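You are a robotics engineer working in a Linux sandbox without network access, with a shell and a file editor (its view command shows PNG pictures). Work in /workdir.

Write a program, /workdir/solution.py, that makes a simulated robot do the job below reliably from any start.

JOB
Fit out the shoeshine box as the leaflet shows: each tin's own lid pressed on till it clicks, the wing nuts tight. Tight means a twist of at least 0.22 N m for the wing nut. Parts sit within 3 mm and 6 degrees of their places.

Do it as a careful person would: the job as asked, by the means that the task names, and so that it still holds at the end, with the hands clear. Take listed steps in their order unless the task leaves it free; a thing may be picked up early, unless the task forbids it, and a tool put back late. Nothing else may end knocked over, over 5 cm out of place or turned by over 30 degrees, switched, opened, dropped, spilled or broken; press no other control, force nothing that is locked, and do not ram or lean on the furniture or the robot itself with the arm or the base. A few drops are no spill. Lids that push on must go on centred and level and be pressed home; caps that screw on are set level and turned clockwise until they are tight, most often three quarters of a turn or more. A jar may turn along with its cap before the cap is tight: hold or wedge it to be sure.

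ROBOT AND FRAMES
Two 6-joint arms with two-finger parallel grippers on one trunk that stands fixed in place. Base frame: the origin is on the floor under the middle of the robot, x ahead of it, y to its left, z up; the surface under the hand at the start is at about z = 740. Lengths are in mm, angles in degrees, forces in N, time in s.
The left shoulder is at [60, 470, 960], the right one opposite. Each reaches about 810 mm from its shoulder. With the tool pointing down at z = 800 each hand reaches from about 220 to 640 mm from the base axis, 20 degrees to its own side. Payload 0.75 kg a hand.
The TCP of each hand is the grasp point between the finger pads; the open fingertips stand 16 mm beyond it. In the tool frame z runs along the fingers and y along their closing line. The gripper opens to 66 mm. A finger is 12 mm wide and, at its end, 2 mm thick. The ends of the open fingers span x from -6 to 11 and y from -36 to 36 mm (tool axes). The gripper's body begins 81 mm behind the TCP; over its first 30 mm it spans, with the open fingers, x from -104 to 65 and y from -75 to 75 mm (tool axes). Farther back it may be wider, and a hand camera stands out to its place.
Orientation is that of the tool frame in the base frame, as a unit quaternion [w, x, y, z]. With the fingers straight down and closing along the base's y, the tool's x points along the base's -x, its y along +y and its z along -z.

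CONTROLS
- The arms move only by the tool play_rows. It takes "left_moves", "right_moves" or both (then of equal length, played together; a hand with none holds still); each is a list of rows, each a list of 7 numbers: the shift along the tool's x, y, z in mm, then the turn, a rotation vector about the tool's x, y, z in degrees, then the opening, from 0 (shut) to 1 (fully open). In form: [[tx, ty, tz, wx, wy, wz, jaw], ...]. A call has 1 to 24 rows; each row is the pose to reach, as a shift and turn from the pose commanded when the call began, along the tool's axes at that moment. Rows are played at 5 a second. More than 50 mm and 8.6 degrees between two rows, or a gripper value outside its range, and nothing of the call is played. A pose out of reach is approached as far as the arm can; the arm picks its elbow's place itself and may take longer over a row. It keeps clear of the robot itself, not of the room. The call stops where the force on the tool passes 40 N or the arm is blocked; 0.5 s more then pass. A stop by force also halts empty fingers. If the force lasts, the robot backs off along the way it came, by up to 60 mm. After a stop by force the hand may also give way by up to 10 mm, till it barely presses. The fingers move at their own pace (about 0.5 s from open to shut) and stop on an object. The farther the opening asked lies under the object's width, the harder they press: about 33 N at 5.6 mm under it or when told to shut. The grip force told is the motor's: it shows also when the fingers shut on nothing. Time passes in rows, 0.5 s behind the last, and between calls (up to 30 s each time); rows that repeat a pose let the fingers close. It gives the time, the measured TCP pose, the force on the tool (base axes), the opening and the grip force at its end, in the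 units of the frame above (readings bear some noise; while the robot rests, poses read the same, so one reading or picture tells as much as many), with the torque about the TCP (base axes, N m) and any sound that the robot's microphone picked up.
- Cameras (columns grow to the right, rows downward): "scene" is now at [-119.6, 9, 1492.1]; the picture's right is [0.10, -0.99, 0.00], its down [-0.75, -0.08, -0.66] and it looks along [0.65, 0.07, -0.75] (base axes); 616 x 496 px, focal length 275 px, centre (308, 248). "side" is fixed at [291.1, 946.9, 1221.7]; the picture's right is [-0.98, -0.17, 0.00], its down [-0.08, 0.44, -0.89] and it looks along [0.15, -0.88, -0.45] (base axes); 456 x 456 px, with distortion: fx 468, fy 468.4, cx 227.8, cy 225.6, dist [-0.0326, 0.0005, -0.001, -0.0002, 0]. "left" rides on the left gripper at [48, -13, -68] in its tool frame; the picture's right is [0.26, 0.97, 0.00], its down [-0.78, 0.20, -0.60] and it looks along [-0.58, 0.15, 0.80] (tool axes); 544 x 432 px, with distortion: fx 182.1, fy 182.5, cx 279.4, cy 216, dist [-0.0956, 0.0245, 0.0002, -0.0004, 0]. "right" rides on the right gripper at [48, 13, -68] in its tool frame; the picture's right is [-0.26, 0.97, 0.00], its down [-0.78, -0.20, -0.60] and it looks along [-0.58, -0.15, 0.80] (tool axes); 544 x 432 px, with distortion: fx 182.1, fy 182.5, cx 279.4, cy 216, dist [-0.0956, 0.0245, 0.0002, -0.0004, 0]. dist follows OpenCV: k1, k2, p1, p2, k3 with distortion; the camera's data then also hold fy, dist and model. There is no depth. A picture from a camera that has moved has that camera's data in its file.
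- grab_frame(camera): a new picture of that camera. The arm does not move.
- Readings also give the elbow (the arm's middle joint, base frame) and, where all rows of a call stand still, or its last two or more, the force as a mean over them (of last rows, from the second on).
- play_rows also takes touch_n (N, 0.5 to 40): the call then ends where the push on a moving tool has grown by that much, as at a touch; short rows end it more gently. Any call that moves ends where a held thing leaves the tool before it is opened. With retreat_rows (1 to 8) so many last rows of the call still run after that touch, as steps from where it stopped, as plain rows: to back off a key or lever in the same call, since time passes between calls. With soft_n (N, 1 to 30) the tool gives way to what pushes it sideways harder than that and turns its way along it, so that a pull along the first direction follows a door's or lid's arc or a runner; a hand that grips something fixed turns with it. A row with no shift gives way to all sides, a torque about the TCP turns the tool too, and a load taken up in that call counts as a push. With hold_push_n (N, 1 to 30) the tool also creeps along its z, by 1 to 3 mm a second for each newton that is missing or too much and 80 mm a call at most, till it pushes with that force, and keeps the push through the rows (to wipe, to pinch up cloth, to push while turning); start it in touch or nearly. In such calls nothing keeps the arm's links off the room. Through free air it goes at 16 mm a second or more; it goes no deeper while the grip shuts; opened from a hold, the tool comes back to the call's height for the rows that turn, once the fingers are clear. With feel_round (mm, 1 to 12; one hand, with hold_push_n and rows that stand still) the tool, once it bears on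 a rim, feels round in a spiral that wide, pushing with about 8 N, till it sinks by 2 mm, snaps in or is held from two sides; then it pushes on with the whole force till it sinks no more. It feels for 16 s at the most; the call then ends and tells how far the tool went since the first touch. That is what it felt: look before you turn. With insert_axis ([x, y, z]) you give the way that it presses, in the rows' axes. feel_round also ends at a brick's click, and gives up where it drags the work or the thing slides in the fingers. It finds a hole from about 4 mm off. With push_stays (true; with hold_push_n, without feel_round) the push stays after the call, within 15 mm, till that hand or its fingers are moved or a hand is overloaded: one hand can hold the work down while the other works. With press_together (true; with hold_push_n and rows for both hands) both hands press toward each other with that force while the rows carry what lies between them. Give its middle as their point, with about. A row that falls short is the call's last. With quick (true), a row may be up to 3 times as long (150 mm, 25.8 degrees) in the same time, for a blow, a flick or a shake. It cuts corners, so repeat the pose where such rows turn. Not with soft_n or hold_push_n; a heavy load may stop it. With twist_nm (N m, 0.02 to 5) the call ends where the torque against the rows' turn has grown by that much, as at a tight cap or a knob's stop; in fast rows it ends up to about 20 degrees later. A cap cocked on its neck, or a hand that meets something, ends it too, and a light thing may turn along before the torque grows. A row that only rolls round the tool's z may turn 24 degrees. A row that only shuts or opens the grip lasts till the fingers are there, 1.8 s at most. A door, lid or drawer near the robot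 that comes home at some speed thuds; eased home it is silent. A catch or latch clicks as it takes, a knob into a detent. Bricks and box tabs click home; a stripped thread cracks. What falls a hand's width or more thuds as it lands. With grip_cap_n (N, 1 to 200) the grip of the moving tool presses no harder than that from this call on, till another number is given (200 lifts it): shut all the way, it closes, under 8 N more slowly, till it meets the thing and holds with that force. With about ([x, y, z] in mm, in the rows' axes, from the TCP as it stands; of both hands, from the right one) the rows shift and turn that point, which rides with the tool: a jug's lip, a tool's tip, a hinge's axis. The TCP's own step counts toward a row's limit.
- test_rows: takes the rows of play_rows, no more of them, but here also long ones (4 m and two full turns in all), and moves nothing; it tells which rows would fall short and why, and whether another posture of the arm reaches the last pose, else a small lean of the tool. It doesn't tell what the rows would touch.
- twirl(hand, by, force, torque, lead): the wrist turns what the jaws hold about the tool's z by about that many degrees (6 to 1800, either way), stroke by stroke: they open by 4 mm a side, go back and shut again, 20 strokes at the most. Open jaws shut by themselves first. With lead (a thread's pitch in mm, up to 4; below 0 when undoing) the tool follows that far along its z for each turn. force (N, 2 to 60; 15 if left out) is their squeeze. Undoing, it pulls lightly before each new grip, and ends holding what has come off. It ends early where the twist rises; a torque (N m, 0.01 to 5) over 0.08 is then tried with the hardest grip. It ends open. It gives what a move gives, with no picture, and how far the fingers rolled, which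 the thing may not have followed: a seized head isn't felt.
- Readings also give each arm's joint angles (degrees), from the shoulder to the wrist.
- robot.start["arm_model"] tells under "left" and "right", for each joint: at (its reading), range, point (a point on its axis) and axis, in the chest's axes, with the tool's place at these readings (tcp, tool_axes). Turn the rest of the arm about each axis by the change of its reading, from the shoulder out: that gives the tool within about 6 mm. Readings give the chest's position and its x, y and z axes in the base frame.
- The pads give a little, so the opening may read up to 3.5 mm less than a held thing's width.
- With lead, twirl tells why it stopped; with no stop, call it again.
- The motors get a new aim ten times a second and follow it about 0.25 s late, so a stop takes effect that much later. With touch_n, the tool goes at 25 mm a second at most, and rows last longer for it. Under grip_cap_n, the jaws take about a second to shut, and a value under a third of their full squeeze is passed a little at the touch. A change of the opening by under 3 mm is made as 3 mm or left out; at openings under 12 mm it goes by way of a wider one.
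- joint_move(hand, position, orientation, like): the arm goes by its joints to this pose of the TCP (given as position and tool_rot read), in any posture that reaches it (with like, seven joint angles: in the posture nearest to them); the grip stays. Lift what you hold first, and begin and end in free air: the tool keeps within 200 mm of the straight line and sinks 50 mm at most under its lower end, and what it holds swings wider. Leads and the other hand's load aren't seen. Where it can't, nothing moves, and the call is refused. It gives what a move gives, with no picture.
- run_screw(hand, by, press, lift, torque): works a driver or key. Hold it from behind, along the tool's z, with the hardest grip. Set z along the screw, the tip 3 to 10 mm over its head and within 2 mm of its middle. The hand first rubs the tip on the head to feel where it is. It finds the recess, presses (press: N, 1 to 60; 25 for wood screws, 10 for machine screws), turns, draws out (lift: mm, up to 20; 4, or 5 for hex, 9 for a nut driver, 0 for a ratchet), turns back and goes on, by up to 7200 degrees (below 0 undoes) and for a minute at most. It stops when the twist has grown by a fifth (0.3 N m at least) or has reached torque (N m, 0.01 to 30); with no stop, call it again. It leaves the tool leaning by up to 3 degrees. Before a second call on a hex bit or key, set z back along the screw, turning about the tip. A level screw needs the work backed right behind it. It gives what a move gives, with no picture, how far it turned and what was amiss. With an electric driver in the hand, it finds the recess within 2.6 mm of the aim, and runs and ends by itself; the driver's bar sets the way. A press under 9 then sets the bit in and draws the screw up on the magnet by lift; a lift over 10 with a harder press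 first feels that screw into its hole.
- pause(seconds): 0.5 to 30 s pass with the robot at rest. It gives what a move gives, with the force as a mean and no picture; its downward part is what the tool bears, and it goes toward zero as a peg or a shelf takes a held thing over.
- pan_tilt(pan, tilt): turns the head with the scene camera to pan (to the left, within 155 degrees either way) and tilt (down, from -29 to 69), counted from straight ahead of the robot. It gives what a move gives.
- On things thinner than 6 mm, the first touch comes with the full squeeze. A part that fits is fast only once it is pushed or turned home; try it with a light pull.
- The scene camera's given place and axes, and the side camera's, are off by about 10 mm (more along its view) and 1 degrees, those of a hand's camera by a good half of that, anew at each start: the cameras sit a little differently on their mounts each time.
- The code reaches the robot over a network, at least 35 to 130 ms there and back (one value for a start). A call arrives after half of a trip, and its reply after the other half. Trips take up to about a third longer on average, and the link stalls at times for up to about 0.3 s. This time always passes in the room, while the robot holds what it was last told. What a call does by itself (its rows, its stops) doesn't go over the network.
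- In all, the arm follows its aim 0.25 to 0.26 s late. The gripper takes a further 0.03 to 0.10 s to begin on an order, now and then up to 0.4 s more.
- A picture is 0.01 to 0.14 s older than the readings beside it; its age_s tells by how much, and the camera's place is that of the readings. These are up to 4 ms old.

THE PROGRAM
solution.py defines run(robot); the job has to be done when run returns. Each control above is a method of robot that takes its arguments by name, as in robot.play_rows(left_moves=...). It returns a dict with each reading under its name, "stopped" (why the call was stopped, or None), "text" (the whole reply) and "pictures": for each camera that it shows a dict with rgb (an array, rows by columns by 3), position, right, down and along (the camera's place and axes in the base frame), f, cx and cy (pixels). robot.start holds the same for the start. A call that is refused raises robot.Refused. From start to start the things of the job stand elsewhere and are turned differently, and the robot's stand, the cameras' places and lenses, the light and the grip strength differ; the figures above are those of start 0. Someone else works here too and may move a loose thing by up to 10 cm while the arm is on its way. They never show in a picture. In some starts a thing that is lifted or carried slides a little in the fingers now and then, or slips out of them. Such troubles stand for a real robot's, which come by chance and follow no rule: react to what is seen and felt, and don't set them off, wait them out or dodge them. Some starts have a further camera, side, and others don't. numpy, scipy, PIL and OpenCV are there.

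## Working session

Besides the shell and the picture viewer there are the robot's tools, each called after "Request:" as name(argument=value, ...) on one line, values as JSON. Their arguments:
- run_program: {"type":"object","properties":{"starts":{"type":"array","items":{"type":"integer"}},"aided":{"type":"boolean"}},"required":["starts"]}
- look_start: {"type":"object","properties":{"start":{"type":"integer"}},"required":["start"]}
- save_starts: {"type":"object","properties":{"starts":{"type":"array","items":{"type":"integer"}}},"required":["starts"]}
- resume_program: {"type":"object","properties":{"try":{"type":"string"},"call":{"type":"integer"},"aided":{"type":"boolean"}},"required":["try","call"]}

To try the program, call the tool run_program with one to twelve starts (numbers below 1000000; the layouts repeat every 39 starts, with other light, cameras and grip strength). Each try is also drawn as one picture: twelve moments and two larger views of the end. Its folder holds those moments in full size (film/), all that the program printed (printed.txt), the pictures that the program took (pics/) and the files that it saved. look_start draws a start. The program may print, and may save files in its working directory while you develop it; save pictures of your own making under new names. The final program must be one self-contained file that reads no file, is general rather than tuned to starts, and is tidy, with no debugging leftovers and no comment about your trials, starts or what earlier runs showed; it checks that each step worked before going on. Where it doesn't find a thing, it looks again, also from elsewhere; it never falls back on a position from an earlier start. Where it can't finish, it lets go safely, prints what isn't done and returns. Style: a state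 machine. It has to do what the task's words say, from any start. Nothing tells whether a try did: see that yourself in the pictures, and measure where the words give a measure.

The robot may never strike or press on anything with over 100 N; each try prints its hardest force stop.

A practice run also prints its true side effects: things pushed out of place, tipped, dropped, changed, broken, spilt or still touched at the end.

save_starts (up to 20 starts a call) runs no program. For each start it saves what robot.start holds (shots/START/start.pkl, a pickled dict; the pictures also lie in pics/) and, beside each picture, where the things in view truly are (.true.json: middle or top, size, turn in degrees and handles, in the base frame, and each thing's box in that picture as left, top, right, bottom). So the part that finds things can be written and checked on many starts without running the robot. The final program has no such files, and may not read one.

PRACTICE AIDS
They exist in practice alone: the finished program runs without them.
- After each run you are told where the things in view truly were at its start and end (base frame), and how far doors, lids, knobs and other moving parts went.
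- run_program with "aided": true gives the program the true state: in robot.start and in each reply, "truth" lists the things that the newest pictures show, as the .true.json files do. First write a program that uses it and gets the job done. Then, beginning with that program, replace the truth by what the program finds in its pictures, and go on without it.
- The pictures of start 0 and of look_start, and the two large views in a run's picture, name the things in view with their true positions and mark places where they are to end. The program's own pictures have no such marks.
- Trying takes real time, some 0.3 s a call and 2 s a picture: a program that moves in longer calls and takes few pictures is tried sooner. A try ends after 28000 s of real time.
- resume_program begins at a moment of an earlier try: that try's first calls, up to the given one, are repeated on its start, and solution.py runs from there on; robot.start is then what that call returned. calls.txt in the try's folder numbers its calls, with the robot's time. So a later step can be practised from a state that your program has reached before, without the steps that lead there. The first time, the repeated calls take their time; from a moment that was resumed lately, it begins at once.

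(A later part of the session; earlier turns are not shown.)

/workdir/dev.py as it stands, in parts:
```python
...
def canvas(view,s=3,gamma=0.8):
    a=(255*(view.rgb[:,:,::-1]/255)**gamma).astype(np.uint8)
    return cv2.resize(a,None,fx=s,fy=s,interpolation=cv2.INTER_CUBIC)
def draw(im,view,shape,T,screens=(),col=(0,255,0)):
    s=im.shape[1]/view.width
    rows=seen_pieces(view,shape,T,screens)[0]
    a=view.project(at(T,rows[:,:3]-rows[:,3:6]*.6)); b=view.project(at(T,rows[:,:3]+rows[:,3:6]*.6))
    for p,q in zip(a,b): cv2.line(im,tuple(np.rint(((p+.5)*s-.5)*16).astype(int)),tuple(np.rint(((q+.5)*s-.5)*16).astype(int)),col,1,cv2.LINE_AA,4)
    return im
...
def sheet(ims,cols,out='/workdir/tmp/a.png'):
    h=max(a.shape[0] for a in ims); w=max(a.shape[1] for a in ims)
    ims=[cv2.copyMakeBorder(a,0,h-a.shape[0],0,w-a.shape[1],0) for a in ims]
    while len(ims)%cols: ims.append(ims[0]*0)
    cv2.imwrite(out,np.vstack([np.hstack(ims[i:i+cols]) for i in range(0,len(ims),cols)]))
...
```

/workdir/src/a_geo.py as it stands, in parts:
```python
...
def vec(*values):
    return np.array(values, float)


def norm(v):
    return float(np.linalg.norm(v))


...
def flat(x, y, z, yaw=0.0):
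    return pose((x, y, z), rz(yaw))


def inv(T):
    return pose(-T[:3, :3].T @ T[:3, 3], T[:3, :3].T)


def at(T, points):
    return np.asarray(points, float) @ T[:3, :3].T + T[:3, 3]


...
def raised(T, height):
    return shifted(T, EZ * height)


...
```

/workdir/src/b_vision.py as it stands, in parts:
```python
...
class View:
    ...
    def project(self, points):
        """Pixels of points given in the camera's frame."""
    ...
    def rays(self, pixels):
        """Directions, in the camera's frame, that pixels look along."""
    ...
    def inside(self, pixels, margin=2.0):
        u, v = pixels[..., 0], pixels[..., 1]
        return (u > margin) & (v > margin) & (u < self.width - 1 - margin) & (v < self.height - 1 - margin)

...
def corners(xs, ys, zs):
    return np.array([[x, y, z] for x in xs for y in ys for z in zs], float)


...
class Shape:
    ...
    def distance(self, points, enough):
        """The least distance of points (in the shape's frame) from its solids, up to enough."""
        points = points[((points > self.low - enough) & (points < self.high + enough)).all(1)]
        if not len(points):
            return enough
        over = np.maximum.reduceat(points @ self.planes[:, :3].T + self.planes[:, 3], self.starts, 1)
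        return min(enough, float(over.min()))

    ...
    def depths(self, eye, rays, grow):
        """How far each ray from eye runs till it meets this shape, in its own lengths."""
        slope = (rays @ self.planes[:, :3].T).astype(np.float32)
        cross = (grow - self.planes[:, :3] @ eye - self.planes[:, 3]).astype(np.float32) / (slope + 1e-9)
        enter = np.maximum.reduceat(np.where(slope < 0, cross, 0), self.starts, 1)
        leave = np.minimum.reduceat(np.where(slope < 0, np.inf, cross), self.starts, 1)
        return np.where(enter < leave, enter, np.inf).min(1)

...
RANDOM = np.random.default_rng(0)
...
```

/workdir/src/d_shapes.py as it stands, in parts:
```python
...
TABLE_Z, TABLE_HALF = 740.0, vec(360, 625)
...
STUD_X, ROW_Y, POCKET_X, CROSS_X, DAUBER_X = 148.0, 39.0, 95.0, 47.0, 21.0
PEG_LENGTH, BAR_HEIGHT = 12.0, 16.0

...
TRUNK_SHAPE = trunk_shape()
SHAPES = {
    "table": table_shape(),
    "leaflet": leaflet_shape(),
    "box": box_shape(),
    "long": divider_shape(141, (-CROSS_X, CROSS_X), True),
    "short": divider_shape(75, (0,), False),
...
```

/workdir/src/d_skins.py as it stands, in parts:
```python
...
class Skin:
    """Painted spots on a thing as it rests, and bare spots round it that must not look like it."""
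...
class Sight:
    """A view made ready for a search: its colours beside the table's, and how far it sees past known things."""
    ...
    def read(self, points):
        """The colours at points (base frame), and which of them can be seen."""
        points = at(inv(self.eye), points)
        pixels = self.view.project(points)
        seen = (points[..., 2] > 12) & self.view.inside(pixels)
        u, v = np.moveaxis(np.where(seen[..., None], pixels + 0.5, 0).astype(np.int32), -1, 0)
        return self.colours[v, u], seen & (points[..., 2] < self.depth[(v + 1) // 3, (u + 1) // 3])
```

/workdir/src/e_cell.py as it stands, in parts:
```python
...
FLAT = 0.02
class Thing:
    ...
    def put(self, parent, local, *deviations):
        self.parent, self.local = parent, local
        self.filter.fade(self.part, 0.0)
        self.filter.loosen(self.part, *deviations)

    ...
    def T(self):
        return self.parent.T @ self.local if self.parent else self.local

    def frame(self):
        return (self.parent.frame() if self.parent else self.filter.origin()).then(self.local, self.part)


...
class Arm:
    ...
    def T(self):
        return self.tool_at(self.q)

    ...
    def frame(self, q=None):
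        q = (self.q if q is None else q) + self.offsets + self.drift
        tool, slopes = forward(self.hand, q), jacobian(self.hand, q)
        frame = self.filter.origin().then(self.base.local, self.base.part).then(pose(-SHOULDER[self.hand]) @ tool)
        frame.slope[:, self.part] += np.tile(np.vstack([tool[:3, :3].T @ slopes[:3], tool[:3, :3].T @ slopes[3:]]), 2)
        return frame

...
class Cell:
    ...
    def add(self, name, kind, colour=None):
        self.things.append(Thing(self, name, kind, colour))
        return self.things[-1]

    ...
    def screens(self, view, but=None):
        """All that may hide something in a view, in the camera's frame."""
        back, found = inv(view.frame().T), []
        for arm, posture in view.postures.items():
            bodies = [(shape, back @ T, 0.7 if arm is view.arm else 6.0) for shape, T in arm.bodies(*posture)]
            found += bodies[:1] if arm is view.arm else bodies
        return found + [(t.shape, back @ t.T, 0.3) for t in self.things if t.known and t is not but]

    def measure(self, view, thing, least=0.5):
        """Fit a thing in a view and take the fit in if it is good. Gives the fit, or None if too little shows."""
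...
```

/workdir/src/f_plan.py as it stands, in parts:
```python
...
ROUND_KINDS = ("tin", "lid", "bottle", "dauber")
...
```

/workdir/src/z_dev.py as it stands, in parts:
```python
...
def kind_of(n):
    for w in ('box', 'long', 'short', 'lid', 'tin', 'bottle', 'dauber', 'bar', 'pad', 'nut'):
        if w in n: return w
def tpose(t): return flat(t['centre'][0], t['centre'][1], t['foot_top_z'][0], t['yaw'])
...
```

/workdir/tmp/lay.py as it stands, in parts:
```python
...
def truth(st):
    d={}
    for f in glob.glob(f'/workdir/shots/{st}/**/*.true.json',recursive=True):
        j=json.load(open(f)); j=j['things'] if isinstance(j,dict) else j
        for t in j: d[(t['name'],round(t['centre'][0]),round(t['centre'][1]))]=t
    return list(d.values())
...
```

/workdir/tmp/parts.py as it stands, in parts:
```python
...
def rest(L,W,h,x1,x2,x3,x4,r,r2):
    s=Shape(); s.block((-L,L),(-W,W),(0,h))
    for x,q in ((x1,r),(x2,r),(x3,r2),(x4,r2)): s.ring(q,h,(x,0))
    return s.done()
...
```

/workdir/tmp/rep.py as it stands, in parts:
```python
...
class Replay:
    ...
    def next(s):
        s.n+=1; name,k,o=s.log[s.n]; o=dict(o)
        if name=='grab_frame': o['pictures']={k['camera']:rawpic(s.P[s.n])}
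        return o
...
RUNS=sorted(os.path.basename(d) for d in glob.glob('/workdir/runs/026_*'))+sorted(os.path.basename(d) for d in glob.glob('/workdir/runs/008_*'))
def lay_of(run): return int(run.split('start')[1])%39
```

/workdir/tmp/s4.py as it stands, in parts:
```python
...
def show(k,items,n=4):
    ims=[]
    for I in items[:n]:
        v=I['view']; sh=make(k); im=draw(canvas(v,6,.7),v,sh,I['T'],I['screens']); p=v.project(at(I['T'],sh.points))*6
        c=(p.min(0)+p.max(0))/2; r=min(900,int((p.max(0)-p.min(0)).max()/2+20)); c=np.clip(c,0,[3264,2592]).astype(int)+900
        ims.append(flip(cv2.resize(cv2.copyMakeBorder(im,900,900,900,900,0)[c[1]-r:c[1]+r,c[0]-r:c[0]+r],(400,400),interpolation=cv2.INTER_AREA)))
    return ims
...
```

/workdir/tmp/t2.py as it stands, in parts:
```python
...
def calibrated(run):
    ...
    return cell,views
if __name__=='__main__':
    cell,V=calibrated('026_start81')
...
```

```bash
cd /workdir && cat > tmp/t5.py <<'E'
from t2 import *
import matplotlib
E
./py tmp/t5.py 2>&1 | tail -1; cat > tmp/t5.py <<'E'
from t2 import *
def skin_for(t):
    c=[w for w in ('black','brown','neutral','blue','red') if w in t.name]; c=c[0] if c else ''
    k=t.kind
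    if k=='tin': return Skin(k,((13,c+' band'),(22,'steel')),c+' polish')
    if k=='lid': return Skin(k,((10,c+' lid side'),),c+' lid')
    if k=='bottle': return Skin(k,((12,c+' body'),(45,'label'),(65,c+' body'),(88,c+' cap')))
    if k=='dauber': return Skin(k,((68.3,'handle'),(84,'bristles')))
    if k=='pad': return Skin(k,((21,'pad wood'),(25,'rubber')))
    if k=='nut': return Skin(k,((25,'brass'),))
    return Skin(k,((999,k),))
D=collections.defaultdict(list); SK={}
for run in RUNS:
    cell,V=calibrated(run)
    if run<'020': V=V[:1]
    for t in truth(lay_of(run)):
        if 'pad' in t['name'] and t['tilt']<2: cell.add('pad','pad').put(None,tpose(t),1,1,1,1,1,1)
    mid=sorted([t for t in cell.things if t.kind=='short'],key=lambda t:-t.T[1,3])[0]
    cell.add('rack','rack').put(None,raised(mid.T,-6),1,1,1,1,1,1)
    for v in V:
        s=Sight(v,cell.screens(v)); ref=s.colours
        g=np.stack(np.meshgrid(np.arange(330,700,20),np.arange(-560,560,20),[740.5]),-1).reshape(-1,3); c,ok=s.read(g)
        D['table',bool(v.arm)].append(c[ok])
        for t in cell.things:
            sk=SK.get(t.name) or SK.setdefault(t.name,skin_for(t))
            p=at(t.T,sk.points); n=sk.normals@t.T[:3,:3].T; to=s.eye[:3,3]-p; face=(n*to).sum(1)/np.linalg.norm(to,axis=1)
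            c,ok=s.read(p+to/np.linalg.norm(to,axis=1)[:,None]*6)
            for pn in set(sk.paints): D[pn,bool(v.arm)].append(c[ok&(face>0.3)&(np.array(sk.paints)==pn)])
D={k:np.vstack(v) for k,v in D.items()}; pickle.dump(D,open('tmp/paints.pkl','wb'))
for k in sorted(D):
    d=D[k]
    if len(d)>10: q=np.percentile(d,[10,50,90],axis=0); print('%-18s'%k[0],'hand ' if k[1] else 'scene',len(d),q[:,0],q[:,1],q[:,2])
E
time ./py tmp/t5.py
```

```text
ModuleNotFoundError: No module named 'matplotlib'
bar                scene 1875 [-0.13  0.    0.08] [0.27 0.33 0.36] [0.2  0.28 0.33]
bar                hand  1602 [-0.18 -0.    0.18] [0.26 0.31 0.37] [0.19 0.26 0.37]
black band         scene 161 [-1.16 -0.78 -0.38] [-0.04 -0.01  0.03] [-0.06 -0.03  0.02]
black band         hand  317 [-1.37 -1.   -0.53] [-0.04 -0.    0.03] [-0.06  0.    0.04]
black lid          scene 1733 [-0.77 -0.39  0.2 ] [-0.01  0.02  0.05] [-0.05 -0.02  0.02]
black lid          hand  2174 [-0.79 -0.33  0.2 ] [0.01 0.03 0.06] [-0.02  0.01  0.04]
black lid side     scene 132 [-1.08 -0.76 -0.37] [-0.03 -0.    0.03] [-0.05 -0.03  0.  ]
black lid side     hand  137 [-1.39 -0.93 -0.36] [-0.02  0.01  0.04] [-0.04 -0.01  0.03]
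black polish       scene 1314 [-1.   -0.78 -0.27] [-0.01  0.03  0.06] [-0.04 -0.    0.04]
black polish       hand  2556 [-1.03 -0.73 -0.24] [0.   0.04 0.08] [-0.03  0.02  0.07]
blue body          scene 308 [-0.25  0.32  0.52] [-0.01  0.02  0.04] [-0.06 -0.02  0.01]
blue body          hand  619 [-0.43  0.3   0.48] [-0.01  0.02  0.05] [-0.06  0.01  0.05]
blue cap           scene 334 [-0.46 -0.16  0.03] [-0.48 -0.32 -0.06] [-0.6  -0.51 -0.22]
blue cap           hand  621 [-0.51 -0.23  0.04] [-0.49 -0.39 -0.1 ] [-0.58 -0.53 -0.26]
box                scene 1226 [-0.76 -0.43 -0.08] [0.29 0.36 0.43] [0.18 0.27 0.4 ]
box                hand  3363 [-0.8  -0.39 -0.07] [0.3  0.37 0.45] [0.18 0.31 0.47]
bristles           scene 1492 [-0.7  -0.46 -0.32] [0.05 0.12 0.18] [0.   0.06 0.14]
bristles           hand  2377 [-0.84 -0.39 -0.2 ] [0.05 0.13 0.19] [-0.    0.07  0.14]
brown band         scene 159 [-0.96 -0.66 -0.28] [0.04 0.14 0.25] [-0.03  0.04  0.12]
brown band         hand  315 [-1.09 -0.8  -0.41] [0.08 0.24 0.38] [0.01 0.11 0.22]
brown lid          scene 1741 [-0.4  -0.14  0.31] [0.13 0.3  0.42] [0.05 0.18 0.33]
brown lid          hand  2266 [-0.44 -0.1   0.35] [0.11 0.29 0.45] [0.03 0.17 0.36]
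brown lid side     scene 119 [-0.91 -0.65 -0.35] [0.15 0.32 0.42] [0.05 0.18 0.28]
brown lid side     hand  151 [-1.15 -0.77 -0.35] [0.11 0.38 0.47] [0.04 0.23 0.34]
brown polish       scene 1315 [-0.67 -0.53 -0.25] [0.09 0.27 0.36] [0.01 0.14 0.21]
brown polish       hand  2383 [-0.7  -0.51 -0.13] [0.09 0.24 0.37] [0.03 0.13 0.26]
handle             scene 722 [-0.62 -0.3  -0.07] [0.09 0.16 0.2 ] [0.08 0.16 0.24]
handle             hand  1449 [-0.64 -0.31 -0.03] [0.1  0.18 0.24] [0.09 0.22 0.31]
label              scene 453 [-0.32  0.02  0.27] [0.02 0.05 0.13] [-0.02  0.04  0.08]
label              hand  1060 [-0.49 -0.02  0.22] [0.01 0.06 0.23] [-0.03  0.07  0.11]
long               scene 336 [-0.07  0.17  0.31] [0.08 0.13 0.17] [0.12 0.18 0.24]
long               hand  1751 [-0.64 -0.15  0.36] [0.11 0.19 0.26] [0.16 0.3  0.4 ]
neutral band       scene 193 [-0.32 -0.13  0.06] [0.02 0.04 0.06] [0.05 0.09 0.14]
neutral band       hand  303 [-0.41 -0.2   0.01] [0.04 0.07 0.09] [0.08 0.15 0.19]
neutral lid        scene 1728 [0.18 0.42 0.57] [-0.01  0.03  0.06] [0.01 0.08 0.15]
neutral lid        hand  2403 [0.16 0.4  0.55] [-0.    0.04  0.07] [0.03 0.11 0.18]
neutral lid side   scene 131 [-0.17 -0.02  0.25] [0.01 0.03 0.05] [0.02 0.1  0.15]
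neutral lid side   hand  149 [-0.31 -0.1   0.2 ] [0.02 0.05 0.08] [0.07 0.14 0.2 ]
neutral polish     scene 1316 [0.15 0.4  0.53] [0.01 0.04 0.07] [0.09 0.18 0.25]
neutral polish     hand  2596 [0.07 0.37 0.58] [-0.01  0.04  0.09] [0.1  0.21 0.28]
pad wood           scene 41 [-0.98 -0.73 -0.52] [0.18 0.26 0.32] [0.06 0.27 0.4 ]
pad wood           hand  41 [-1.1  -0.77 -0.48] [0.18 0.27 0.36] [0.08 0.19 0.34]
rack               scene 1095 [-0.42 -0.15  0.05] [0.16 0.2  0.23] [0.19 0.25 0.3 ]
rack               hand  1744 [-0.57 -0.11  0.09] [0.17 0.2  0.23] [0.16 0.25 0.31]
red body           scene 316 [-1.06 -0.81 -0.17] [0.1  0.32 0.51] [-0.01  0.07  0.16]
red body           hand  702 [-1.12 -0.84 -0.23] [0.06 0.23 0.44] [-0.02  0.08  0.15]
red cap            scene 333 [-0.71 -0.36 -0.15] [0.65 1.03 1.2 ] [-0.01  0.03  0.09]
red cap            hand  665 [-0.71 -0.4  -0.08] [0.62 1.06 1.22] [0.   0.07 0.13]
rubber             scene 825 [-1.01 -0.93 -0.79] [0.01 0.03 0.14] [-0.05 -0.01  0.08]
rubber             hand  1306 [-1.02 -0.85 -0.63] [-0.    0.02  0.1 ] [-0.06 -0.02  0.05]
short              scene 741 [-0.49 -0.    0.24] [0.09 0.16 0.24] [0.1  0.23 0.34]
short              hand  3368 [-0.78 -0.28  0.29] [0.13 0.22 0.3 ] [0.2  0.33 0.46]
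steel              scene 304 [-0.55 -0.3   0.08] [-0.    0.05  0.15] [-0.03  0.03  0.19]
steel              hand  549 [-0.61 -0.31 -0.02] [0.   0.05 0.14] [-0.    0.06  0.18]
table              scene 17750 [-0.24 -0.    0.15] [-0.03 -0.01  0.12] [-0.06 -0.03  0.09]
table              hand  33972 [-0.22  0.01  0.19] [-0.03 -0.01  0.14] [-0.06 -0.01  0.13]
real	1m6.239s
user	1m4.459s
sys	0m1.136s
```

```bash
cd /workdir && cat > src/d_skins.py <<'E'


# ---------------------------------------------------------------- finding things by their colours

# Each paint beside the table's: log lightness, red over green, green over blue; then the spread of each.
PAINTS = {
    "table": (0.0, 0.0, -0.02, 0.15, 0.025, 0.03),
    "wear": (0.03, 0.12, 0.11, 0.14, 0.08, 0.08),
    "teak": (-0.4, 0.37, 0.29, 0.26, 0.06, 0.1),
    "cedar": (0.0, 0.32, 0.27, 0.14, 0.04, 0.06),
    "pine": (0.1, 0.18, 0.26, 0.25, 0.045, 0.07),
    "ply": (-0.15, 0.2, 0.26, 0.25, 0.04, 0.06),
    "black": (-0.85, 0.02, 0.0, 0.22, 0.035, 0.04),
    "brown": (-0.55, 0.26, 0.14, 0.18, 0.08, 0.07),
    "tan": (-0.2, 0.34, 0.23, 0.22, 0.08, 0.09),
    "cream": (0.38, 0.04, 0.2, 0.17, 0.03, 0.05),
    "ivory": (0.42, 0.035, 0.09, 0.15, 0.03, 0.05),
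    "white": (0.38, 0.025, 0.01, 0.17, 0.025, 0.045),
    "steel": (-0.3, 0.05, 0.05, 0.25, 0.05, 0.07),
    "print": (0.0, 0.05, 0.05, 0.35, 0.07, 0.07),
    "blue": (-0.2, -0.38, -0.52, 0.25, 0.15, 0.12),
    "red": (-0.38, 1.04, 0.05, 0.25, 0.22, 0.06),
    "beech": (-0.3, 0.17, 0.2, 0.22, 0.045, 0.07),
    "bristle": (-0.45, 0.125, 0.065, 0.18, 0.045, 0.05),
    "brass": (-0.6, 0.13, 0.35, 0.35, 0.07, 0.17),
}
ANY_COLOUR = 25.0


def likeness(colours, paint):
    """How densely the colours of a paint (or of one paint for each spot) lie at these colours."""
    mean, spread = np.split(np.asarray(paint, np.float32), 2, axis=-1)
    return 1 / (1 + (((colours - mean) / spread) ** 2).sum(-1) / 6) ** 4 / spread.prod(-1)


def bareness(colours):
    return likeness(colours, PAINTS["table"]) + 0.12 * likeness(colours, PAINTS["wear"])


class Skin:
    """Painted spots on a thing as it rests, and spots round it where the table should show."""

    def __init__(self, kind, bands, top=(), rest=None, count=80, halo=7.0):
        """bands gives the paints up to each height, top those of the top face out to each radius."""
        self.rest = np.eye(4) if rest is None else rest
        shape, random = SHAPES[kind], np.random.default_rng(1)
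        hulls = [ConvexHull(solid) for solid in shape.solids]
        faces = np.vstack([hull.points[hull.simplices] for hull in hulls])
        normals = np.vstack([hull.equations[:, :3] for hull in hulls])
        areas = np.linalg.norm(np.cross(faces[:, 1] - faces[:, 0], faces[:, 2] - faces[:, 0]), axis=1)
        areas *= np.maximum(0, 1 + 1.5 * normals @ self.rest[2, :3])
        drawn = random.choice(len(faces), 3 * count, p=areas / areas.sum())
        points, normals = np.einsum("nk,nkd->nd", random.dirichlet([1.3] * 3, len(drawn)), faces[drawn]), normals[drawn]
        outside = np.flatnonzero([shape.distance(p[None], 1) > 0.2 for p in points + 0.5 * normals])[:count]
        points, normals = points[outside], normals[outside]
        paints = [next(paint for radius, paint in top if norm(p[:2]) < radius) if top and n[2] > 0.9
                  else next(paint for height, paint in bands if p[2] < height) for p, n in zip(points, normals)]
        self.paints = np.array([PAINTS[paint] for paint in paints], np.float32)
        self.points, self.normals = at(self.rest, points), normals @ self.rest[:3, :3].T

        body = at(self.rest, shape.points)
        hull = ConvexHull(body[:, :2])
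        sides = body[hull.simplices, :2]
        lengths = np.linalg.norm(sides[:, 0] - sides[:, 1], axis=1)
        drawn = random.choice(len(sides), len(points), p=lengths / lengths.sum())
        outward, behind = hull.equations[drawn, :2], np.arange(len(drawn)) % 2
        rim = np.einsum("nk,nkd->nd", random.dirichlet([1, 1], len(drawn)), sides[drawn]) + halo * outward
        self.halo = np.column_stack([rim, behind * body[:, 2].max()])
        self.halo_normals = np.column_stack([outward * (1 - 2 * behind[:, None]), 0 * behind])
        self.extent = float(np.linalg.norm(body[:, :2], axis=1).max())
        self.width = 2 * float(-hull.equations[:, 2].max())
        self.period = 0 if kind in ROUND_KINDS and self.rest[2, 2] ** 2 > 0.5 else 360 if kind in ROUND_KINDS else 180


class Sight:
    """A view made ready for a search: its colours beside the table's, and how far it sees past known things."""

    def __init__(self, view, screens):
        self.view, self.eye = view, view.frame().T
        self.rays = view.rays(np.stack(np.meshgrid(np.arange(0, view.width, 3), np.arange(0, view.height, 3)), -1))
        self.depth = np.full(self.rays.shape[:2], np.inf, np.float32)
        for screen in screens:
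            self.cover(*screen)
        sinking = self.rays @ self.eye[2, :3]
        reach = (self.eye[2, 3] - TABLE_Z) / np.maximum(-sinking, 1e-3)
        spots = at(self.eye, self.rays * reach[..., None])
        bare = (reach < self.depth) & (abs(spots[..., 0] - 510) < 190) & (abs(spots[..., 1]) < 570)
        self.usable = bare.sum() > 100
        tone = np.log(view.tone + 0.04)
        tone -= np.median(tone[::3, ::3][bare | ~self.usable], axis=0)
        self.colours = tone @ np.array([[1 / 3, 1, 0], [1 / 3, -1, 1], [1 / 3, 0, -1]], np.float32)
        self.bare = bareness(self.colours)

    def cover(self, shape, T, margin):
        """Put in a known shape at the pose T (camera's frame)."""
        middle, back = at(T, shape.middle), inv(T)
        across = np.linalg.norm(np.cross(self.rays, middle), axis=2) / np.linalg.norm(self.rays, axis=2)
        near = across < shape.radius + 3 * margin
        if near.any():
            found = shape.depths(back[:3, 3], self.rays[near] @ back[:3, :3].T, margin + 1.5)
            self.depth[near] = np.minimum(self.depth[near], found)

    def locate(self, points):
        """The pixels (rows, columns) of points in the camera's frame, and which of them can be seen."""
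        pixels = self.view.project(points)
        seen = (points[..., 2] > 12) & self.view.inside(pixels)
        u, v = np.moveaxis(np.where(seen[..., None], pixels + 0.5, 0).astype(np.int32), -1, 0)
        return (v, u), seen & (points[..., 2] < self.depth[(v + 1) // 3, (u + 1) // 3])

    def agreement(self, skin, places, count=None):
        """For each place (x, y, z, yaw): the votes for a skin there, and the share of it that can be seen."""
        back, angles = inv(self.eye), np.radians(places[:, 3:])
        cos, sin = np.cos(angles), np.sin(angles)

        def turned(v):
            return np.stack([cos * v[:, 0] - sin * v[:, 1], sin * v[:, 0] + cos * v[:, 1], 0 * cos + v[:, 2]], -1)

        toward = self.eye[:3, 3] - places[:, :3]
        toward /= np.linalg.norm(toward, axis=1, keepdims=True)
        facing = np.maximum(np.einsum("hnd,hd->hn", turned(skin.normals[:count]), toward), 0)
        facing /= facing.sum(1, keepdims=True) + 1e-6
        index, seen = self.locate(at(back, places[:, None, :3] + turned(skin.points[:count])))
        like = likeness(self.colours[index], skin.paints[:count])
        votes = ((2 * like / (like + self.bare[index] + ANY_COLOUR) - 1) * facing * seen).sum(1)
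        share = (facing * seen).sum(1)
        if count is None:
            facing = np.einsum("hnd,hd->hn", turned(skin.halo_normals), toward) > -0.05
            index, seen = self.locate(at(back, places[:, None, :3] + turned(skin.halo)))
            covered = ANY_COLOUR / (self.bare[index] + ANY_COLOUR)
            votes -= 0.8 * share * (covered * facing * seen).sum(1) / ((facing * seen).sum(1) + 3)
        return votes, share


def poll(sights, skin, places, count=None):
    """The mean vote of several sights for each place; it fades where little of the skin is seen."""
    votes, shares = np.zeros(len(places)), np.full(len(places), 0.3)
    for sight in sights:
        points = at(inv(sight.eye), places[:, :3])
        near = (points[:, 2] > 0) & sight.view.inside(sight.view.project(points), -150)
        vote, share = sight.agreement(skin, places[near], count)
        votes[near] += vote
        shares[near] += share
    return votes / shares


def seek(sights, skin, allowed, heights=(TABLE_Z,)):
    """The best vote for a skin anywhere that allowed(points) lets it be, and its pose there."""
    pitch = float(np.clip(skin.width / 4, 4, 20))
    swing = min(30.0, 1.5 * math.degrees(pitch / skin.extent))
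    spots = corners(np.arange(200, 900, pitch), np.arange(-700, 700, pitch), heights)
    spots = spots[allowed(spots)]
    yaws = np.arange(0, max(skin.period, 1), swing)
    places = np.column_stack([np.repeat(spots, len(yaws), 0), np.tile(yaws, len(spots))])
    if not len(places):
        return -1.0, None
    for count, kept in ((5, 6000), (20, 500), (None, 25)):
        if len(places) > kept:
            votes = np.hstack([poll(sights, skin, part, count) for part in np.array_split(places, 1 + len(places) // 20000)])
            places = places[np.argsort(-votes)[:kept]]
    for scale in (0.5, 0.25, 0.12):
        jitter = RANDOM.normal(size=(10 * len(places), 4)) * vec(pitch, pitch, 0, swing * (skin.period > 0)) * scale
        places = np.vstack([places, np.repeat(places, 10, 0) + jitter])
        votes = poll(sights, skin, places)
        places = places[np.argsort(-votes)[:15]]
    return float(votes.max()), flat(*places[0]) @ skin.rest


DISC_PAINTS = {"black": ("black", "black", "black"), "brown": ("brown", "brown", "tan"), "neutral": ("steel", "cream", "ivory")}


@functools.lru_cache(maxsize=None)
def skin_of(kind, colour=None):
    if kind == "tin":
        band, polish, _ = DISC_PAINTS[colour]
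        return Skin(kind, ((13, band), (99, "steel")), ((99, polish),))
    if kind == "lid":
        lacquer = DISC_PAINTS[colour][2]
        return Skin(kind, ((99, lacquer),), ((0 if colour == "neutral" else 14, "print"), (99, lacquer)))
    if kind == "bottle":
        body = "white" if colour == "blue" else "brown"
        return Skin(kind, ((12, body), (45, "print"), (65, body), (99, colour)))
    if kind == "dauber":
        return Skin(kind, ((68.3, "beech"), (99, "bristle")))
    if kind == "pad":
        return Skin(kind, ((21, "teak"), (99, "black")))
    paint = {"box": "teak", "bar": "cedar", "rack": "ply", "nut": "brass", "leaflet": "white"}.get(kind, "pine")
    return Skin(kind, ((999, paint),), count=160 if kind in ("box", "leaflet") else 80)
E
sed -i '/^ROUND_KINDS/d' src/f_plan.py; sed -i 's/^PEG_LENGTH, BAR_HEIGHT = 12.0, 16.0/&\nROUND_KINDS = ("tin", "lid", "bottle", "dauber")/' src/d_shapes.py
cat > tmp/t6.py <<'E'
from t2 import *
ORDER=[('leaflet',None),('box',None),('bar',None),('pad',None),('rest',None),('rack',None),('bottle','blue'),('bottle','red')]+[(k,c) for c in ('black','brown','neutral') for k in ('tin','lid')]+[('dauber',None)]*2+[('nut',None)]*2
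def errs(run,k,c,T):
    ts=[t for t in truth(lay_of(run)) if kind_of(t['name'])==k and (c is None or c in t['name'])]
    return min(norm(tpose(t)[:2,3]-T[:2,3]) for t in ts) if ts else -1
if __name__=='__main__':
  for run in RUNS[int(sys.argv[1]):int(sys.argv[2])]:
    cell,V=calibrated(run); cell.things=[]
    if run<'020' or len(sys.argv)>3: V=V[:1]
    tb=cell.add('table','table'); tb.put(None,flat(630,0,740),50,40,FLAT,FLAT,FLAT,1.5); cell.measure(V[0],tb)
    S=[Sight(v,cell.screens(v)+[(TRUNK_SHAPE,inv(v.frame().T),3)]) for v in V]; out=[]; t0=time.time()
    def allowed(p):
        l=at(inv(tb.T),p); ok=(abs(l[:,1])<615)&(l[:,0]>-350)&(l[:,0]<200)
        for t in cell.things[1:]:
            if t.kind=='pad': continue
            l=at(inv(t.T),p); ok&=~((l[:,:2]>t.shape.low[:2]-3)&(l[:,:2]<t.shape.high[:2]+3)).all(1)
        return ok
    for k,c in ORDER:
        sk=skin_of(k,c); v,T=seek(S[:1] if k in('leaflet','box','bar') else S,sk,allowed,(745,) if k=='pad' else (740,))
        out.append('%s%s %.2f(%.0f)'%(k,c[:3] if c else '',v,errs(run,k,c,T)))
        th=cell.add(k,k); th.put(None,T,3,3,FLAT,FLAT,FLAT,3)
        for s in S: s.cover(th.shape,inv(s.eye)@T,2)
    print(lay_of(run),'%.0fs'%(time.time()-t0),' '.join(out))
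    im=canvas(V[0],2,1)
    for t in cell.things: draw(im,V[0],t.shape,inv(V[0].frame().T)@t.T)
    cv2.imwrite(f'tmp/det_{run}.png',im[220:720,100:1130])
E
./py tmp/t6.py 0 3 & ./py tmp/t6.py 12 16; wait
```

```text
Traceback (most recent call last):
  File "/workdir/tmp/t6.py", line 21, in <module>
    th=cell.add(k,k); th.put(None,T,3,3,FLAT,FLAT,FLAT,3)
  File "/workdir/src/e_cell.py", line 209, in add
    self.things.append(Thing(self, name, kind, colour))
                       ~~~~~^^^^^^^^^^^^^^^^^^^^^^^^^^
  File "/workdir/src/e_cell.py", line 15, in __init__
    self.part = self.filter.enrol(self, np.zeros(6))
                ~~~~~~~~~~~~~~~~~^^^^^^^^^^^^^^^^^^^
  File "/workdir/src/c_filter.py", line 49, in enrol
    self.cov[part, part] = spread
    ~~~~~~~~^^^^^^^^^^^^
ValueError: could not broadcast input array from shape (6,6) into shape (0,0)
Traceback (most recent call last):
  File "/workdir/tmp/t6.py", line 21, in <module>
    th=cell.add(k,k); th.put(None,T,3,3,FLAT,FLAT,FLAT,3)
  File "/workdir/src/e_cell.py", line 209, in add
    self.things.append(Thing(self, name, kind, colour))
                       ~~~~~^^^^^^^^^^^^^^^^^^^^^^^^^^
  File "/workdir/src/e_cell.py", line 15, in __init__
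    self.part = self.filter.enrol(self, np.zeros(6))
                ~~~~~~~~~~~~~~~~~^^^^^^^^^^^^^^^^^^^
  File "/workdir/src/c_filter.py", line 49, in enrol
    self.cov[part, part] = spread
    ~~~~~~~~^^^^^^^^^^^^
ValueError: could not broadcast input array from shape (6,6) into shape (0,0)
```

```bash
cd /workdir && sed -i 's/^ORDER=/Filter.SIZE=330\nORDER=/' tmp/t6.py; ./py tmp/t6.py 0 3 & ./py tmp/t6.py 12 16; wait
```

```text
1 8s leaflet -0.04(-1) box 0.38(8) bar 0.52(4) pad 0.31(5) rest 0.32(-1) rack 0.29(-1) bottleblu 0.00(683) bottlered 0.00(503) tinbla 0.37(6) lidbla 0.00(700) tinbro 0.48(581) lidbro 0.02(437) tinneu 0.00(401) lidneu 0.28(196) dauber 0.37(3) dauber 0.34(11) nut 0.33(-1) nut 0.18(-1)
2 8s leaflet 0.08(-1) box 0.37(1) bar 0.62(3) pad 0.30(7) rest 0.37(-1) rack 0.43(-1) bottleblu 0.00(274) bottlered 0.00(250) tinbla 0.27(8) lidbla 0.00(362) tinbro 0.31(5) lidbro 0.21(460) tinneu 0.55(5) lidneu 0.27(5) dauber 0.40(1) dauber 0.37(543) nut 0.23(-1) nut 0.20(-1)
3 8s leaflet 0.06(-1) box 0.11(17) bar 0.33(5) pad 0.20(7) rest 0.60(-1) rack 0.23(-1) bottleblu 0.00(188) bottlered 0.07(145) tinbla 0.09(924) lidbla 0.09(968) tinbro 0.26(484) lidbro 0.33(288) tinneu 0.18(7) lidneu 0.00(351) dauber 0.24(93) dauber 0.22(178) nut 0.24(-1) nut 0.20(-1)
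4 8s leaflet -0.03(-1) box 0.36(3) bar 0.62(7) pad 0.42(3) rest 0.60(-1) rack 0.54(-1) bottleblu 0.00(291) bottlered 0.00(323) tinbla 0.43(3) lidbla 0.34(924) tinbro 0.50(1) lidbro 0.11(253) tinneu 0.61(4) lidneu 0.00(507) dauber 0.51(1) dauber 0.34(4) nut 0.40(-1) nut 0.19(-1)
22 13s leaflet 0.09(-1) box 0.22(10) bar 0.58(4) pad 0.18(9) rest 0.59(-1) rack 0.04(-1) bottleblu -0.24(2) bottlered -0.10(4) tinbla 0.25(792) lidbla 0.04(916) tinbro 0.05(3) lidbro 0.41(346) tinneu 0.13(3) lidneu -0.04(510) dauber 0.45(6) dauber 0.39(2) nut 0.12(-1) nut 0.11(-1)
23 14s leaflet 0.10(-1) box 0.46(5) bar 0.55(3) pad 0.34(9) rest 0.54(-1) rack 0.20(-1) bottleblu -0.16(1) bottlered -0.17(411) tinbla 0.32(1) lidbla -0.19(926) tinbro 0.29(4) lidbro 0.48(525) tinneu -0.14(793) lidneu 0.04(3) dauber 0.36(6) dauber 0.31(352) nut 0.12(-1) nut 0.05(-1)
25 15s leaflet 0.01(-1) box 0.28(11) bar 0.48(4) pad 0.12(9) rest 0.38(-1) rack 0.14(-1) bottleblu 0.00(3) bottlered -0.11(2) tinbla 0.11(3) lidbla -0.11(603) tinbro 0.10(543) lidbro 0.37(399) tinneu 0.25(5) lidneu -0.08(536) dauber 0.26(2) dauber 0.22(155) nut 0.10(-1) nut 0.00(-1)
```

```bash
cd /workdir && ./py - <<'E'
from t6 import *
ims=[]
for run in ('026_start100','008_start42'):
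    cell,V=calibrated(run); cell.things=[]
    v=V[0]; s=Sight(v,cell.screens(v)+[(TRUNK_SHAPE,inv(v.frame().T),3)])
    ims.append(cv2.imread(f'tmp/det_{run}.png'))
    m=np.clip((np.log10(s.bare+1e-3))/4,0,1); m=np.dstack([m,m,m]); m[...,2]=np.maximum(m[...,2],0.5*np.isfinite(np.kron(s.depth,np.ones((3,3)))[:v.height,:v.width]))
    ims.append(cv2.resize((m*255).astype(np.uint8),None,fx=2,fy=2,interpolation=0)[220:720,100:1130])
sheet(ims,2)
E
```

```text
(no output)
```

View /workdir/tmp/a.png

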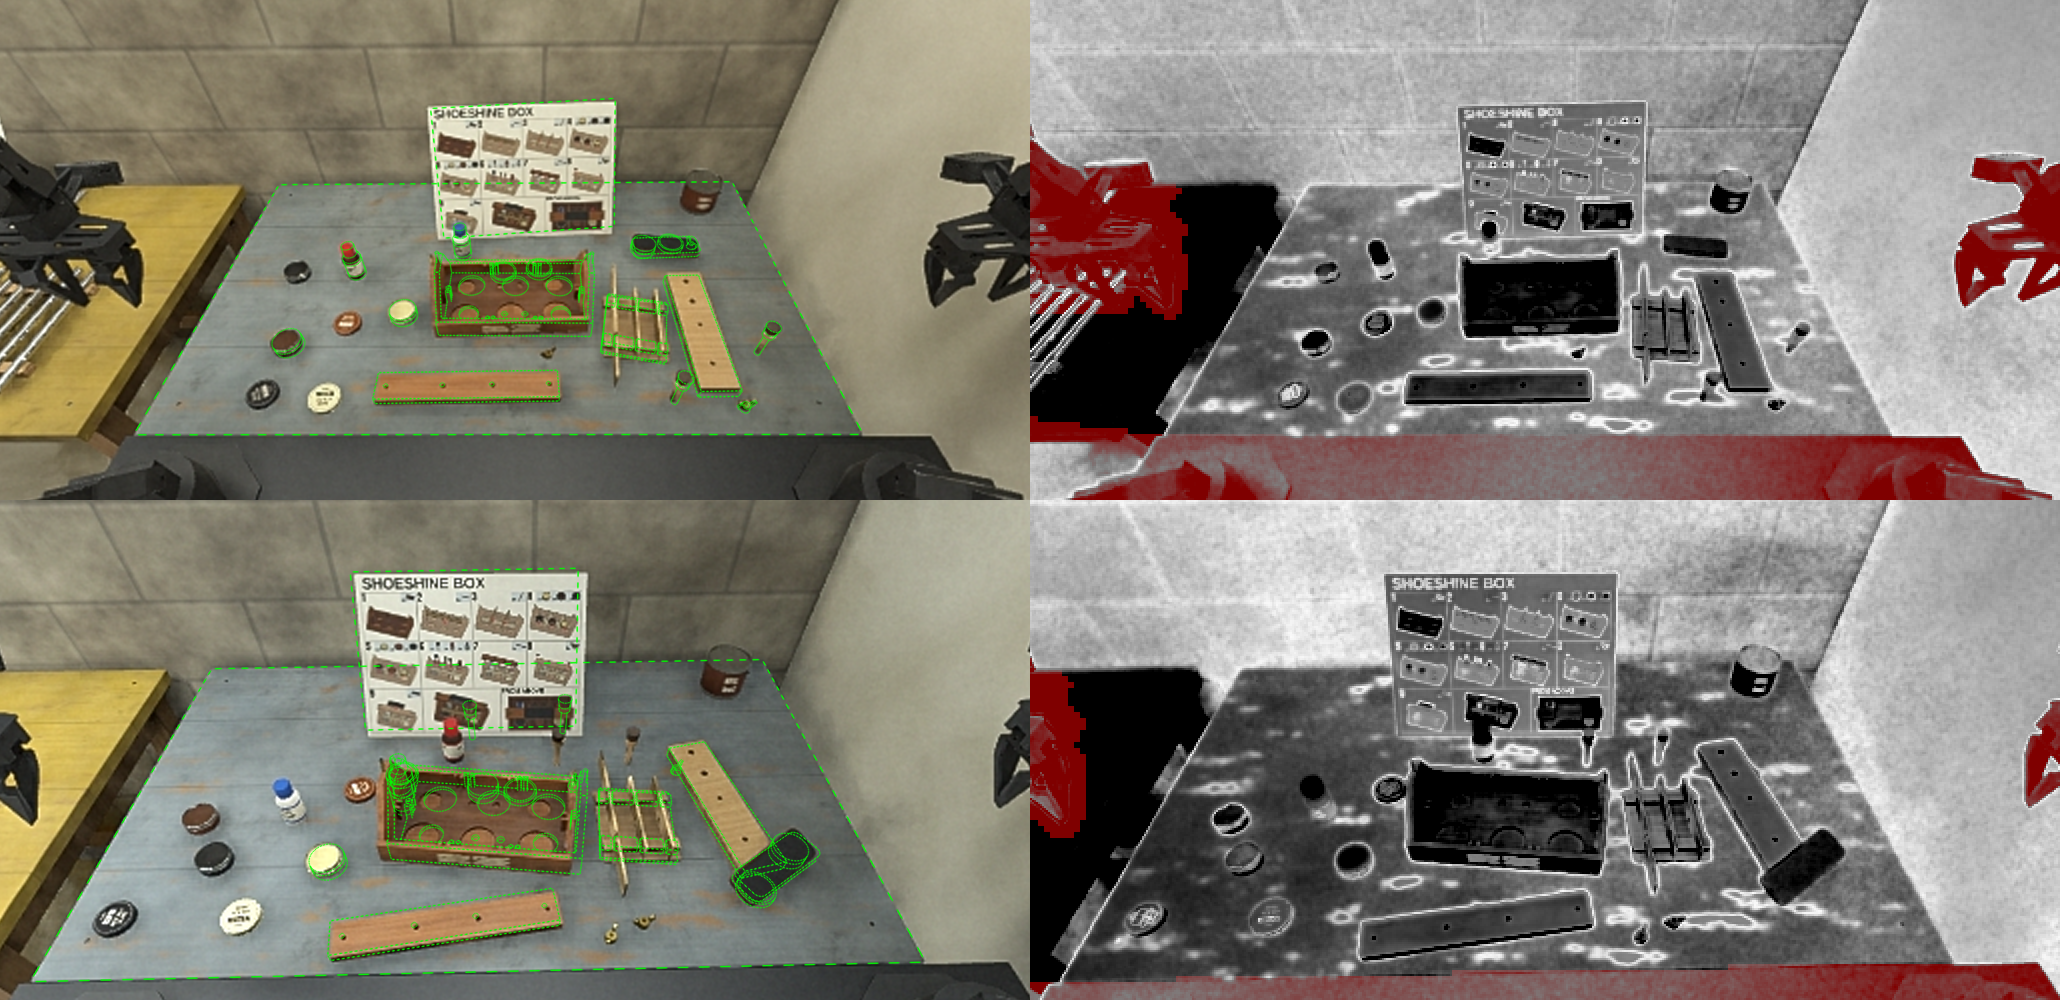

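```bash
cd /workdir && ./py - <<'E'
s=open('src/d_skins.py').read()
s=s.replace('''        tone = np.log(view.tone + 0.04)
        tone -= np.median(tone[::3, ::3][bare | ~self.usable], axis=0)
        self.colours = tone @ np.array([[1 / 3, 1, 0], [1 / 3, -1, 1], [1 / 3, 0, -1]], np.float32)
''','''        self.colours = np.log(view.tone + 0.04) @ np.array([[1 / 3, 1, 0], [1 / 3, -1, 1], [1 / 3, 0, -1]], np.float32)
        samples = self.colours[::3, ::3][bare | ~self.usable]
        table = np.diag(np.percentile(samples, (55, 25, 25), axis=0))
        for _ in range(6):
            table = np.average(samples, 0, likeness(samples - table, PAINTS["table"]))
        self.colours -= table.astype(np.float32)
''').replace('"table": (0.0, 0.0, -0.02, 0.15, 0.025, 0.03)','"table": (0.0, 0.0, 0.0, 0.15, 0.025, 0.03)')
open('src/d_skins.py','w').write(s)
s=open('tmp/t5.py').read()
s=s.replace("from t2 import *","from t2 import *\nSK0=Skin\ndef Skin(k,b,top=None):\n    b=[(h+.01,n) for h,n in b]\n    for n in [n for _,n in b]+[top,'rim of '+str(top)]: PAINTS.setdefault(n,(len(PAINTS),0,0,1,1,1))\n    s=SK0(k,b,((14,top),(99,'rim of '+top)) if top else ()); inv_={v:k for k,v in PAINTS.items()}; s.paints=[inv_[tuple(p)] for p in s.paints]; return s")
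s=s.replace("    return Skin(k,((999,k),))","    return Skin(k,((999,k+' wood'),))").replace("(88,c+' cap')","(88,c+'_cap')").replace("'brass'","'brass_'").replace("c,ok=s.read(g)","c,ok=read(s,g)").replace("c,ok=s.read(","c,ok=read(s,").replace("D=collections","def read(s,p):\n    i,ok=s.locate(at(inv(s.eye),p)); return s.colours[i],ok\nD=collections").replace("for run in RUNS:","for run in RUNS[::2]:").replace("axis=1)[:,None]*6","axis=1)[:,None]*9")
s=s.replace("D['table',bool(v.arm)]","D['table',0]").replace("D[pn,bool(v.arm)]","D[pn,0]").replace("[10,50,90]","[16,50,84]")
open('tmp/t5.py','w').write(s)
E
./py tmp/t5.py
```

```text
Traceback (most recent call last):
  File "/workdir/tmp/t5.py", line 32, in <module>
    sk=SK.get(t.name) or SK.setdefault(t.name,skin_for(t))
                                              ~~~~~~~~^^^
  File "/workdir/tmp/t5.py", line 10, in skin_for
    if k=='tin': return Skin(k,((13,c+' band'),(22,'steel')),c+' polish')
                        ~~~~^^^^^^^^^^^^^^^^^^^^^^^^^^^^^^^^^^^^^^^^^^^^^
  File "/workdir/tmp/t5.py", line 6, in Skin
    s=SK0(k,b,((14,top),(99,'rim of '+top)) if top else ()); inv_={v:k for k,v in PAINTS.items()}; s.paints=[inv_[tuple(p)] for p in s.paints]; return s
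                                                                                                             ~~~~^^^^^^^^^^
KeyError: (np.float32(-0.3), np.float32(0.05), np.float32(0.05), np.float32(0.25), np.float32(0.05), np.float32(0.07))
```

```bash
cd /workdir && sed -i 's/^SK0=Skin/SK0=Skin; _T=PAINTS["table"]/; s/inv_={v:k for k,v in PAINTS.items()}/inv_={tuple(np.float32(v)):k for k,v in PAINTS.items()}/' tmp/t5.py && ./py tmp/t5.py
```

```text
bar wood           scene 1560 [-0.13 -0.02  0.07] [0.3  0.34 0.37] [0.25 0.31 0.36]
black band         scene 197 [-1.27 -0.95 -0.56] [-0.01  0.01  0.03] [-0.    0.02  0.04]
black lid          scene 510 [-0.2   0.11  0.36] [0.02 0.04 0.06] [0.   0.02 0.05]
black lid side     scene 79 [-1.23 -0.92 -0.61] [-0.01  0.02  0.04] [-0.01  0.02  0.04]
black polish       scene 600 [-0.99 -0.86 -0.66] [0.04 0.06 0.08] [0.01 0.04 0.07]
blue body          scene 369 [-0.15  0.3   0.43] [0.01 0.04 0.05] [-0.03  0.02  0.05]
blue_cap           scene 457 [-0.48 -0.22 -0.06] [-0.45 -0.31 -0.11] [-0.55 -0.46 -0.25]
box wood           scene 1935 [-0.76 -0.43 -0.15] [0.34 0.38 0.44] [0.25 0.33 0.45]
bristles           scene 1560 [-0.68 -0.46 -0.34] [0.1  0.15 0.17] [0.07 0.1  0.14]
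brown band         scene 168 [-1.04 -0.82 -0.52] [0.11 0.23 0.33] [0.05 0.12 0.18]
brown lid          scene 645 [0.02 0.3  0.46] [0.07 0.13 0.26] [0.04 0.09 0.19]
brown lid side     scene 119 [-1.05 -0.79 -0.49] [0.2  0.36 0.46] [0.11 0.23 0.31]
brown polish       scene 583 [-0.64 -0.55 -0.35] [0.25 0.34 0.37] [0.11 0.21 0.25]
handle             scene 865 [-0.53 -0.29 -0.09] [0.13 0.18 0.22] [0.14 0.22 0.29]
label              scene 660 [-0.19  0.    0.17] [0.04 0.07 0.11] [0.05 0.09 0.12]
long wood          scene 910 [-0.55 -0.06  0.27] [0.12 0.19 0.24] [0.2  0.3  0.39]
neutral band       scene 223 [-0.33 -0.16 -0.03] [0.05 0.07 0.09] [0.12 0.16 0.2 ]
neutral lid        scene 633 [0.01 0.26 0.41] [0.03 0.06 0.08] [0.09 0.15 0.2 ]
neutral lid side   scene 102 [-0.22 -0.08  0.07] [0.04 0.05 0.07] [0.09 0.14 0.2 ]
neutral polish     scene 656 [0.35 0.41 0.48] [0.   0.04 0.08] [0.19 0.25 0.3 ]
pad wood           scene 78 [-0.98 -0.78 -0.65] [0.13 0.24 0.33] [0.07 0.18 0.35]
rack wood          scene 1215 [-0.4  -0.15  0.02] [0.2  0.22 0.24] [0.25 0.28 0.33]
red body           scene 364 [-0.98 -0.82 -0.42] [0.14 0.3  0.5 ] [0.05 0.11 0.16]
red_cap            scene 429 [-0.67 -0.42 -0.16] [0.62 1.01 1.2 ] [0.03 0.07 0.11]
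rim of black lid   scene 908 [-0.79 -0.55 -0.26] [0.02 0.04 0.06] [0.   0.02 0.05]
rim of black polish scene 1184 [-0.98 -0.76 -0.4 ] [0.02 0.05 0.07] [0.01 0.04 0.07]
rim of brown lid   scene 1143 [-0.41 -0.23 -0.  ] [0.23 0.36 0.46] [0.11 0.26 0.37]
rim of brown polish scene 1137 [-0.66 -0.54 -0.25] [0.14 0.26 0.35] [0.07 0.15 0.23]
rim of neutral lid scene 1075 [0.34 0.44 0.51] [0.   0.03 0.05] [0.04 0.1  0.15]
rim of neutral polish scene 1265 [0.19 0.37 0.46] [0.01 0.05 0.08] [0.16 0.23 0.28]
rubber             scene 1443 [-1.02 -0.89 -0.72] [0.02 0.04 0.12] [-0.01  0.01  0.08]
short wood         scene 1639 [-0.59 -0.28  0.16] [0.16 0.23 0.29] [0.26 0.34 0.44]
steel              scene 437 [-0.53 -0.31 -0.04] [0.02 0.07 0.13] [0.03 0.08 0.18]
table              scene 24611 [-0.19 -0.    0.11] [-0.01  0.    0.06] [-0.01  0.01  0.05]
```

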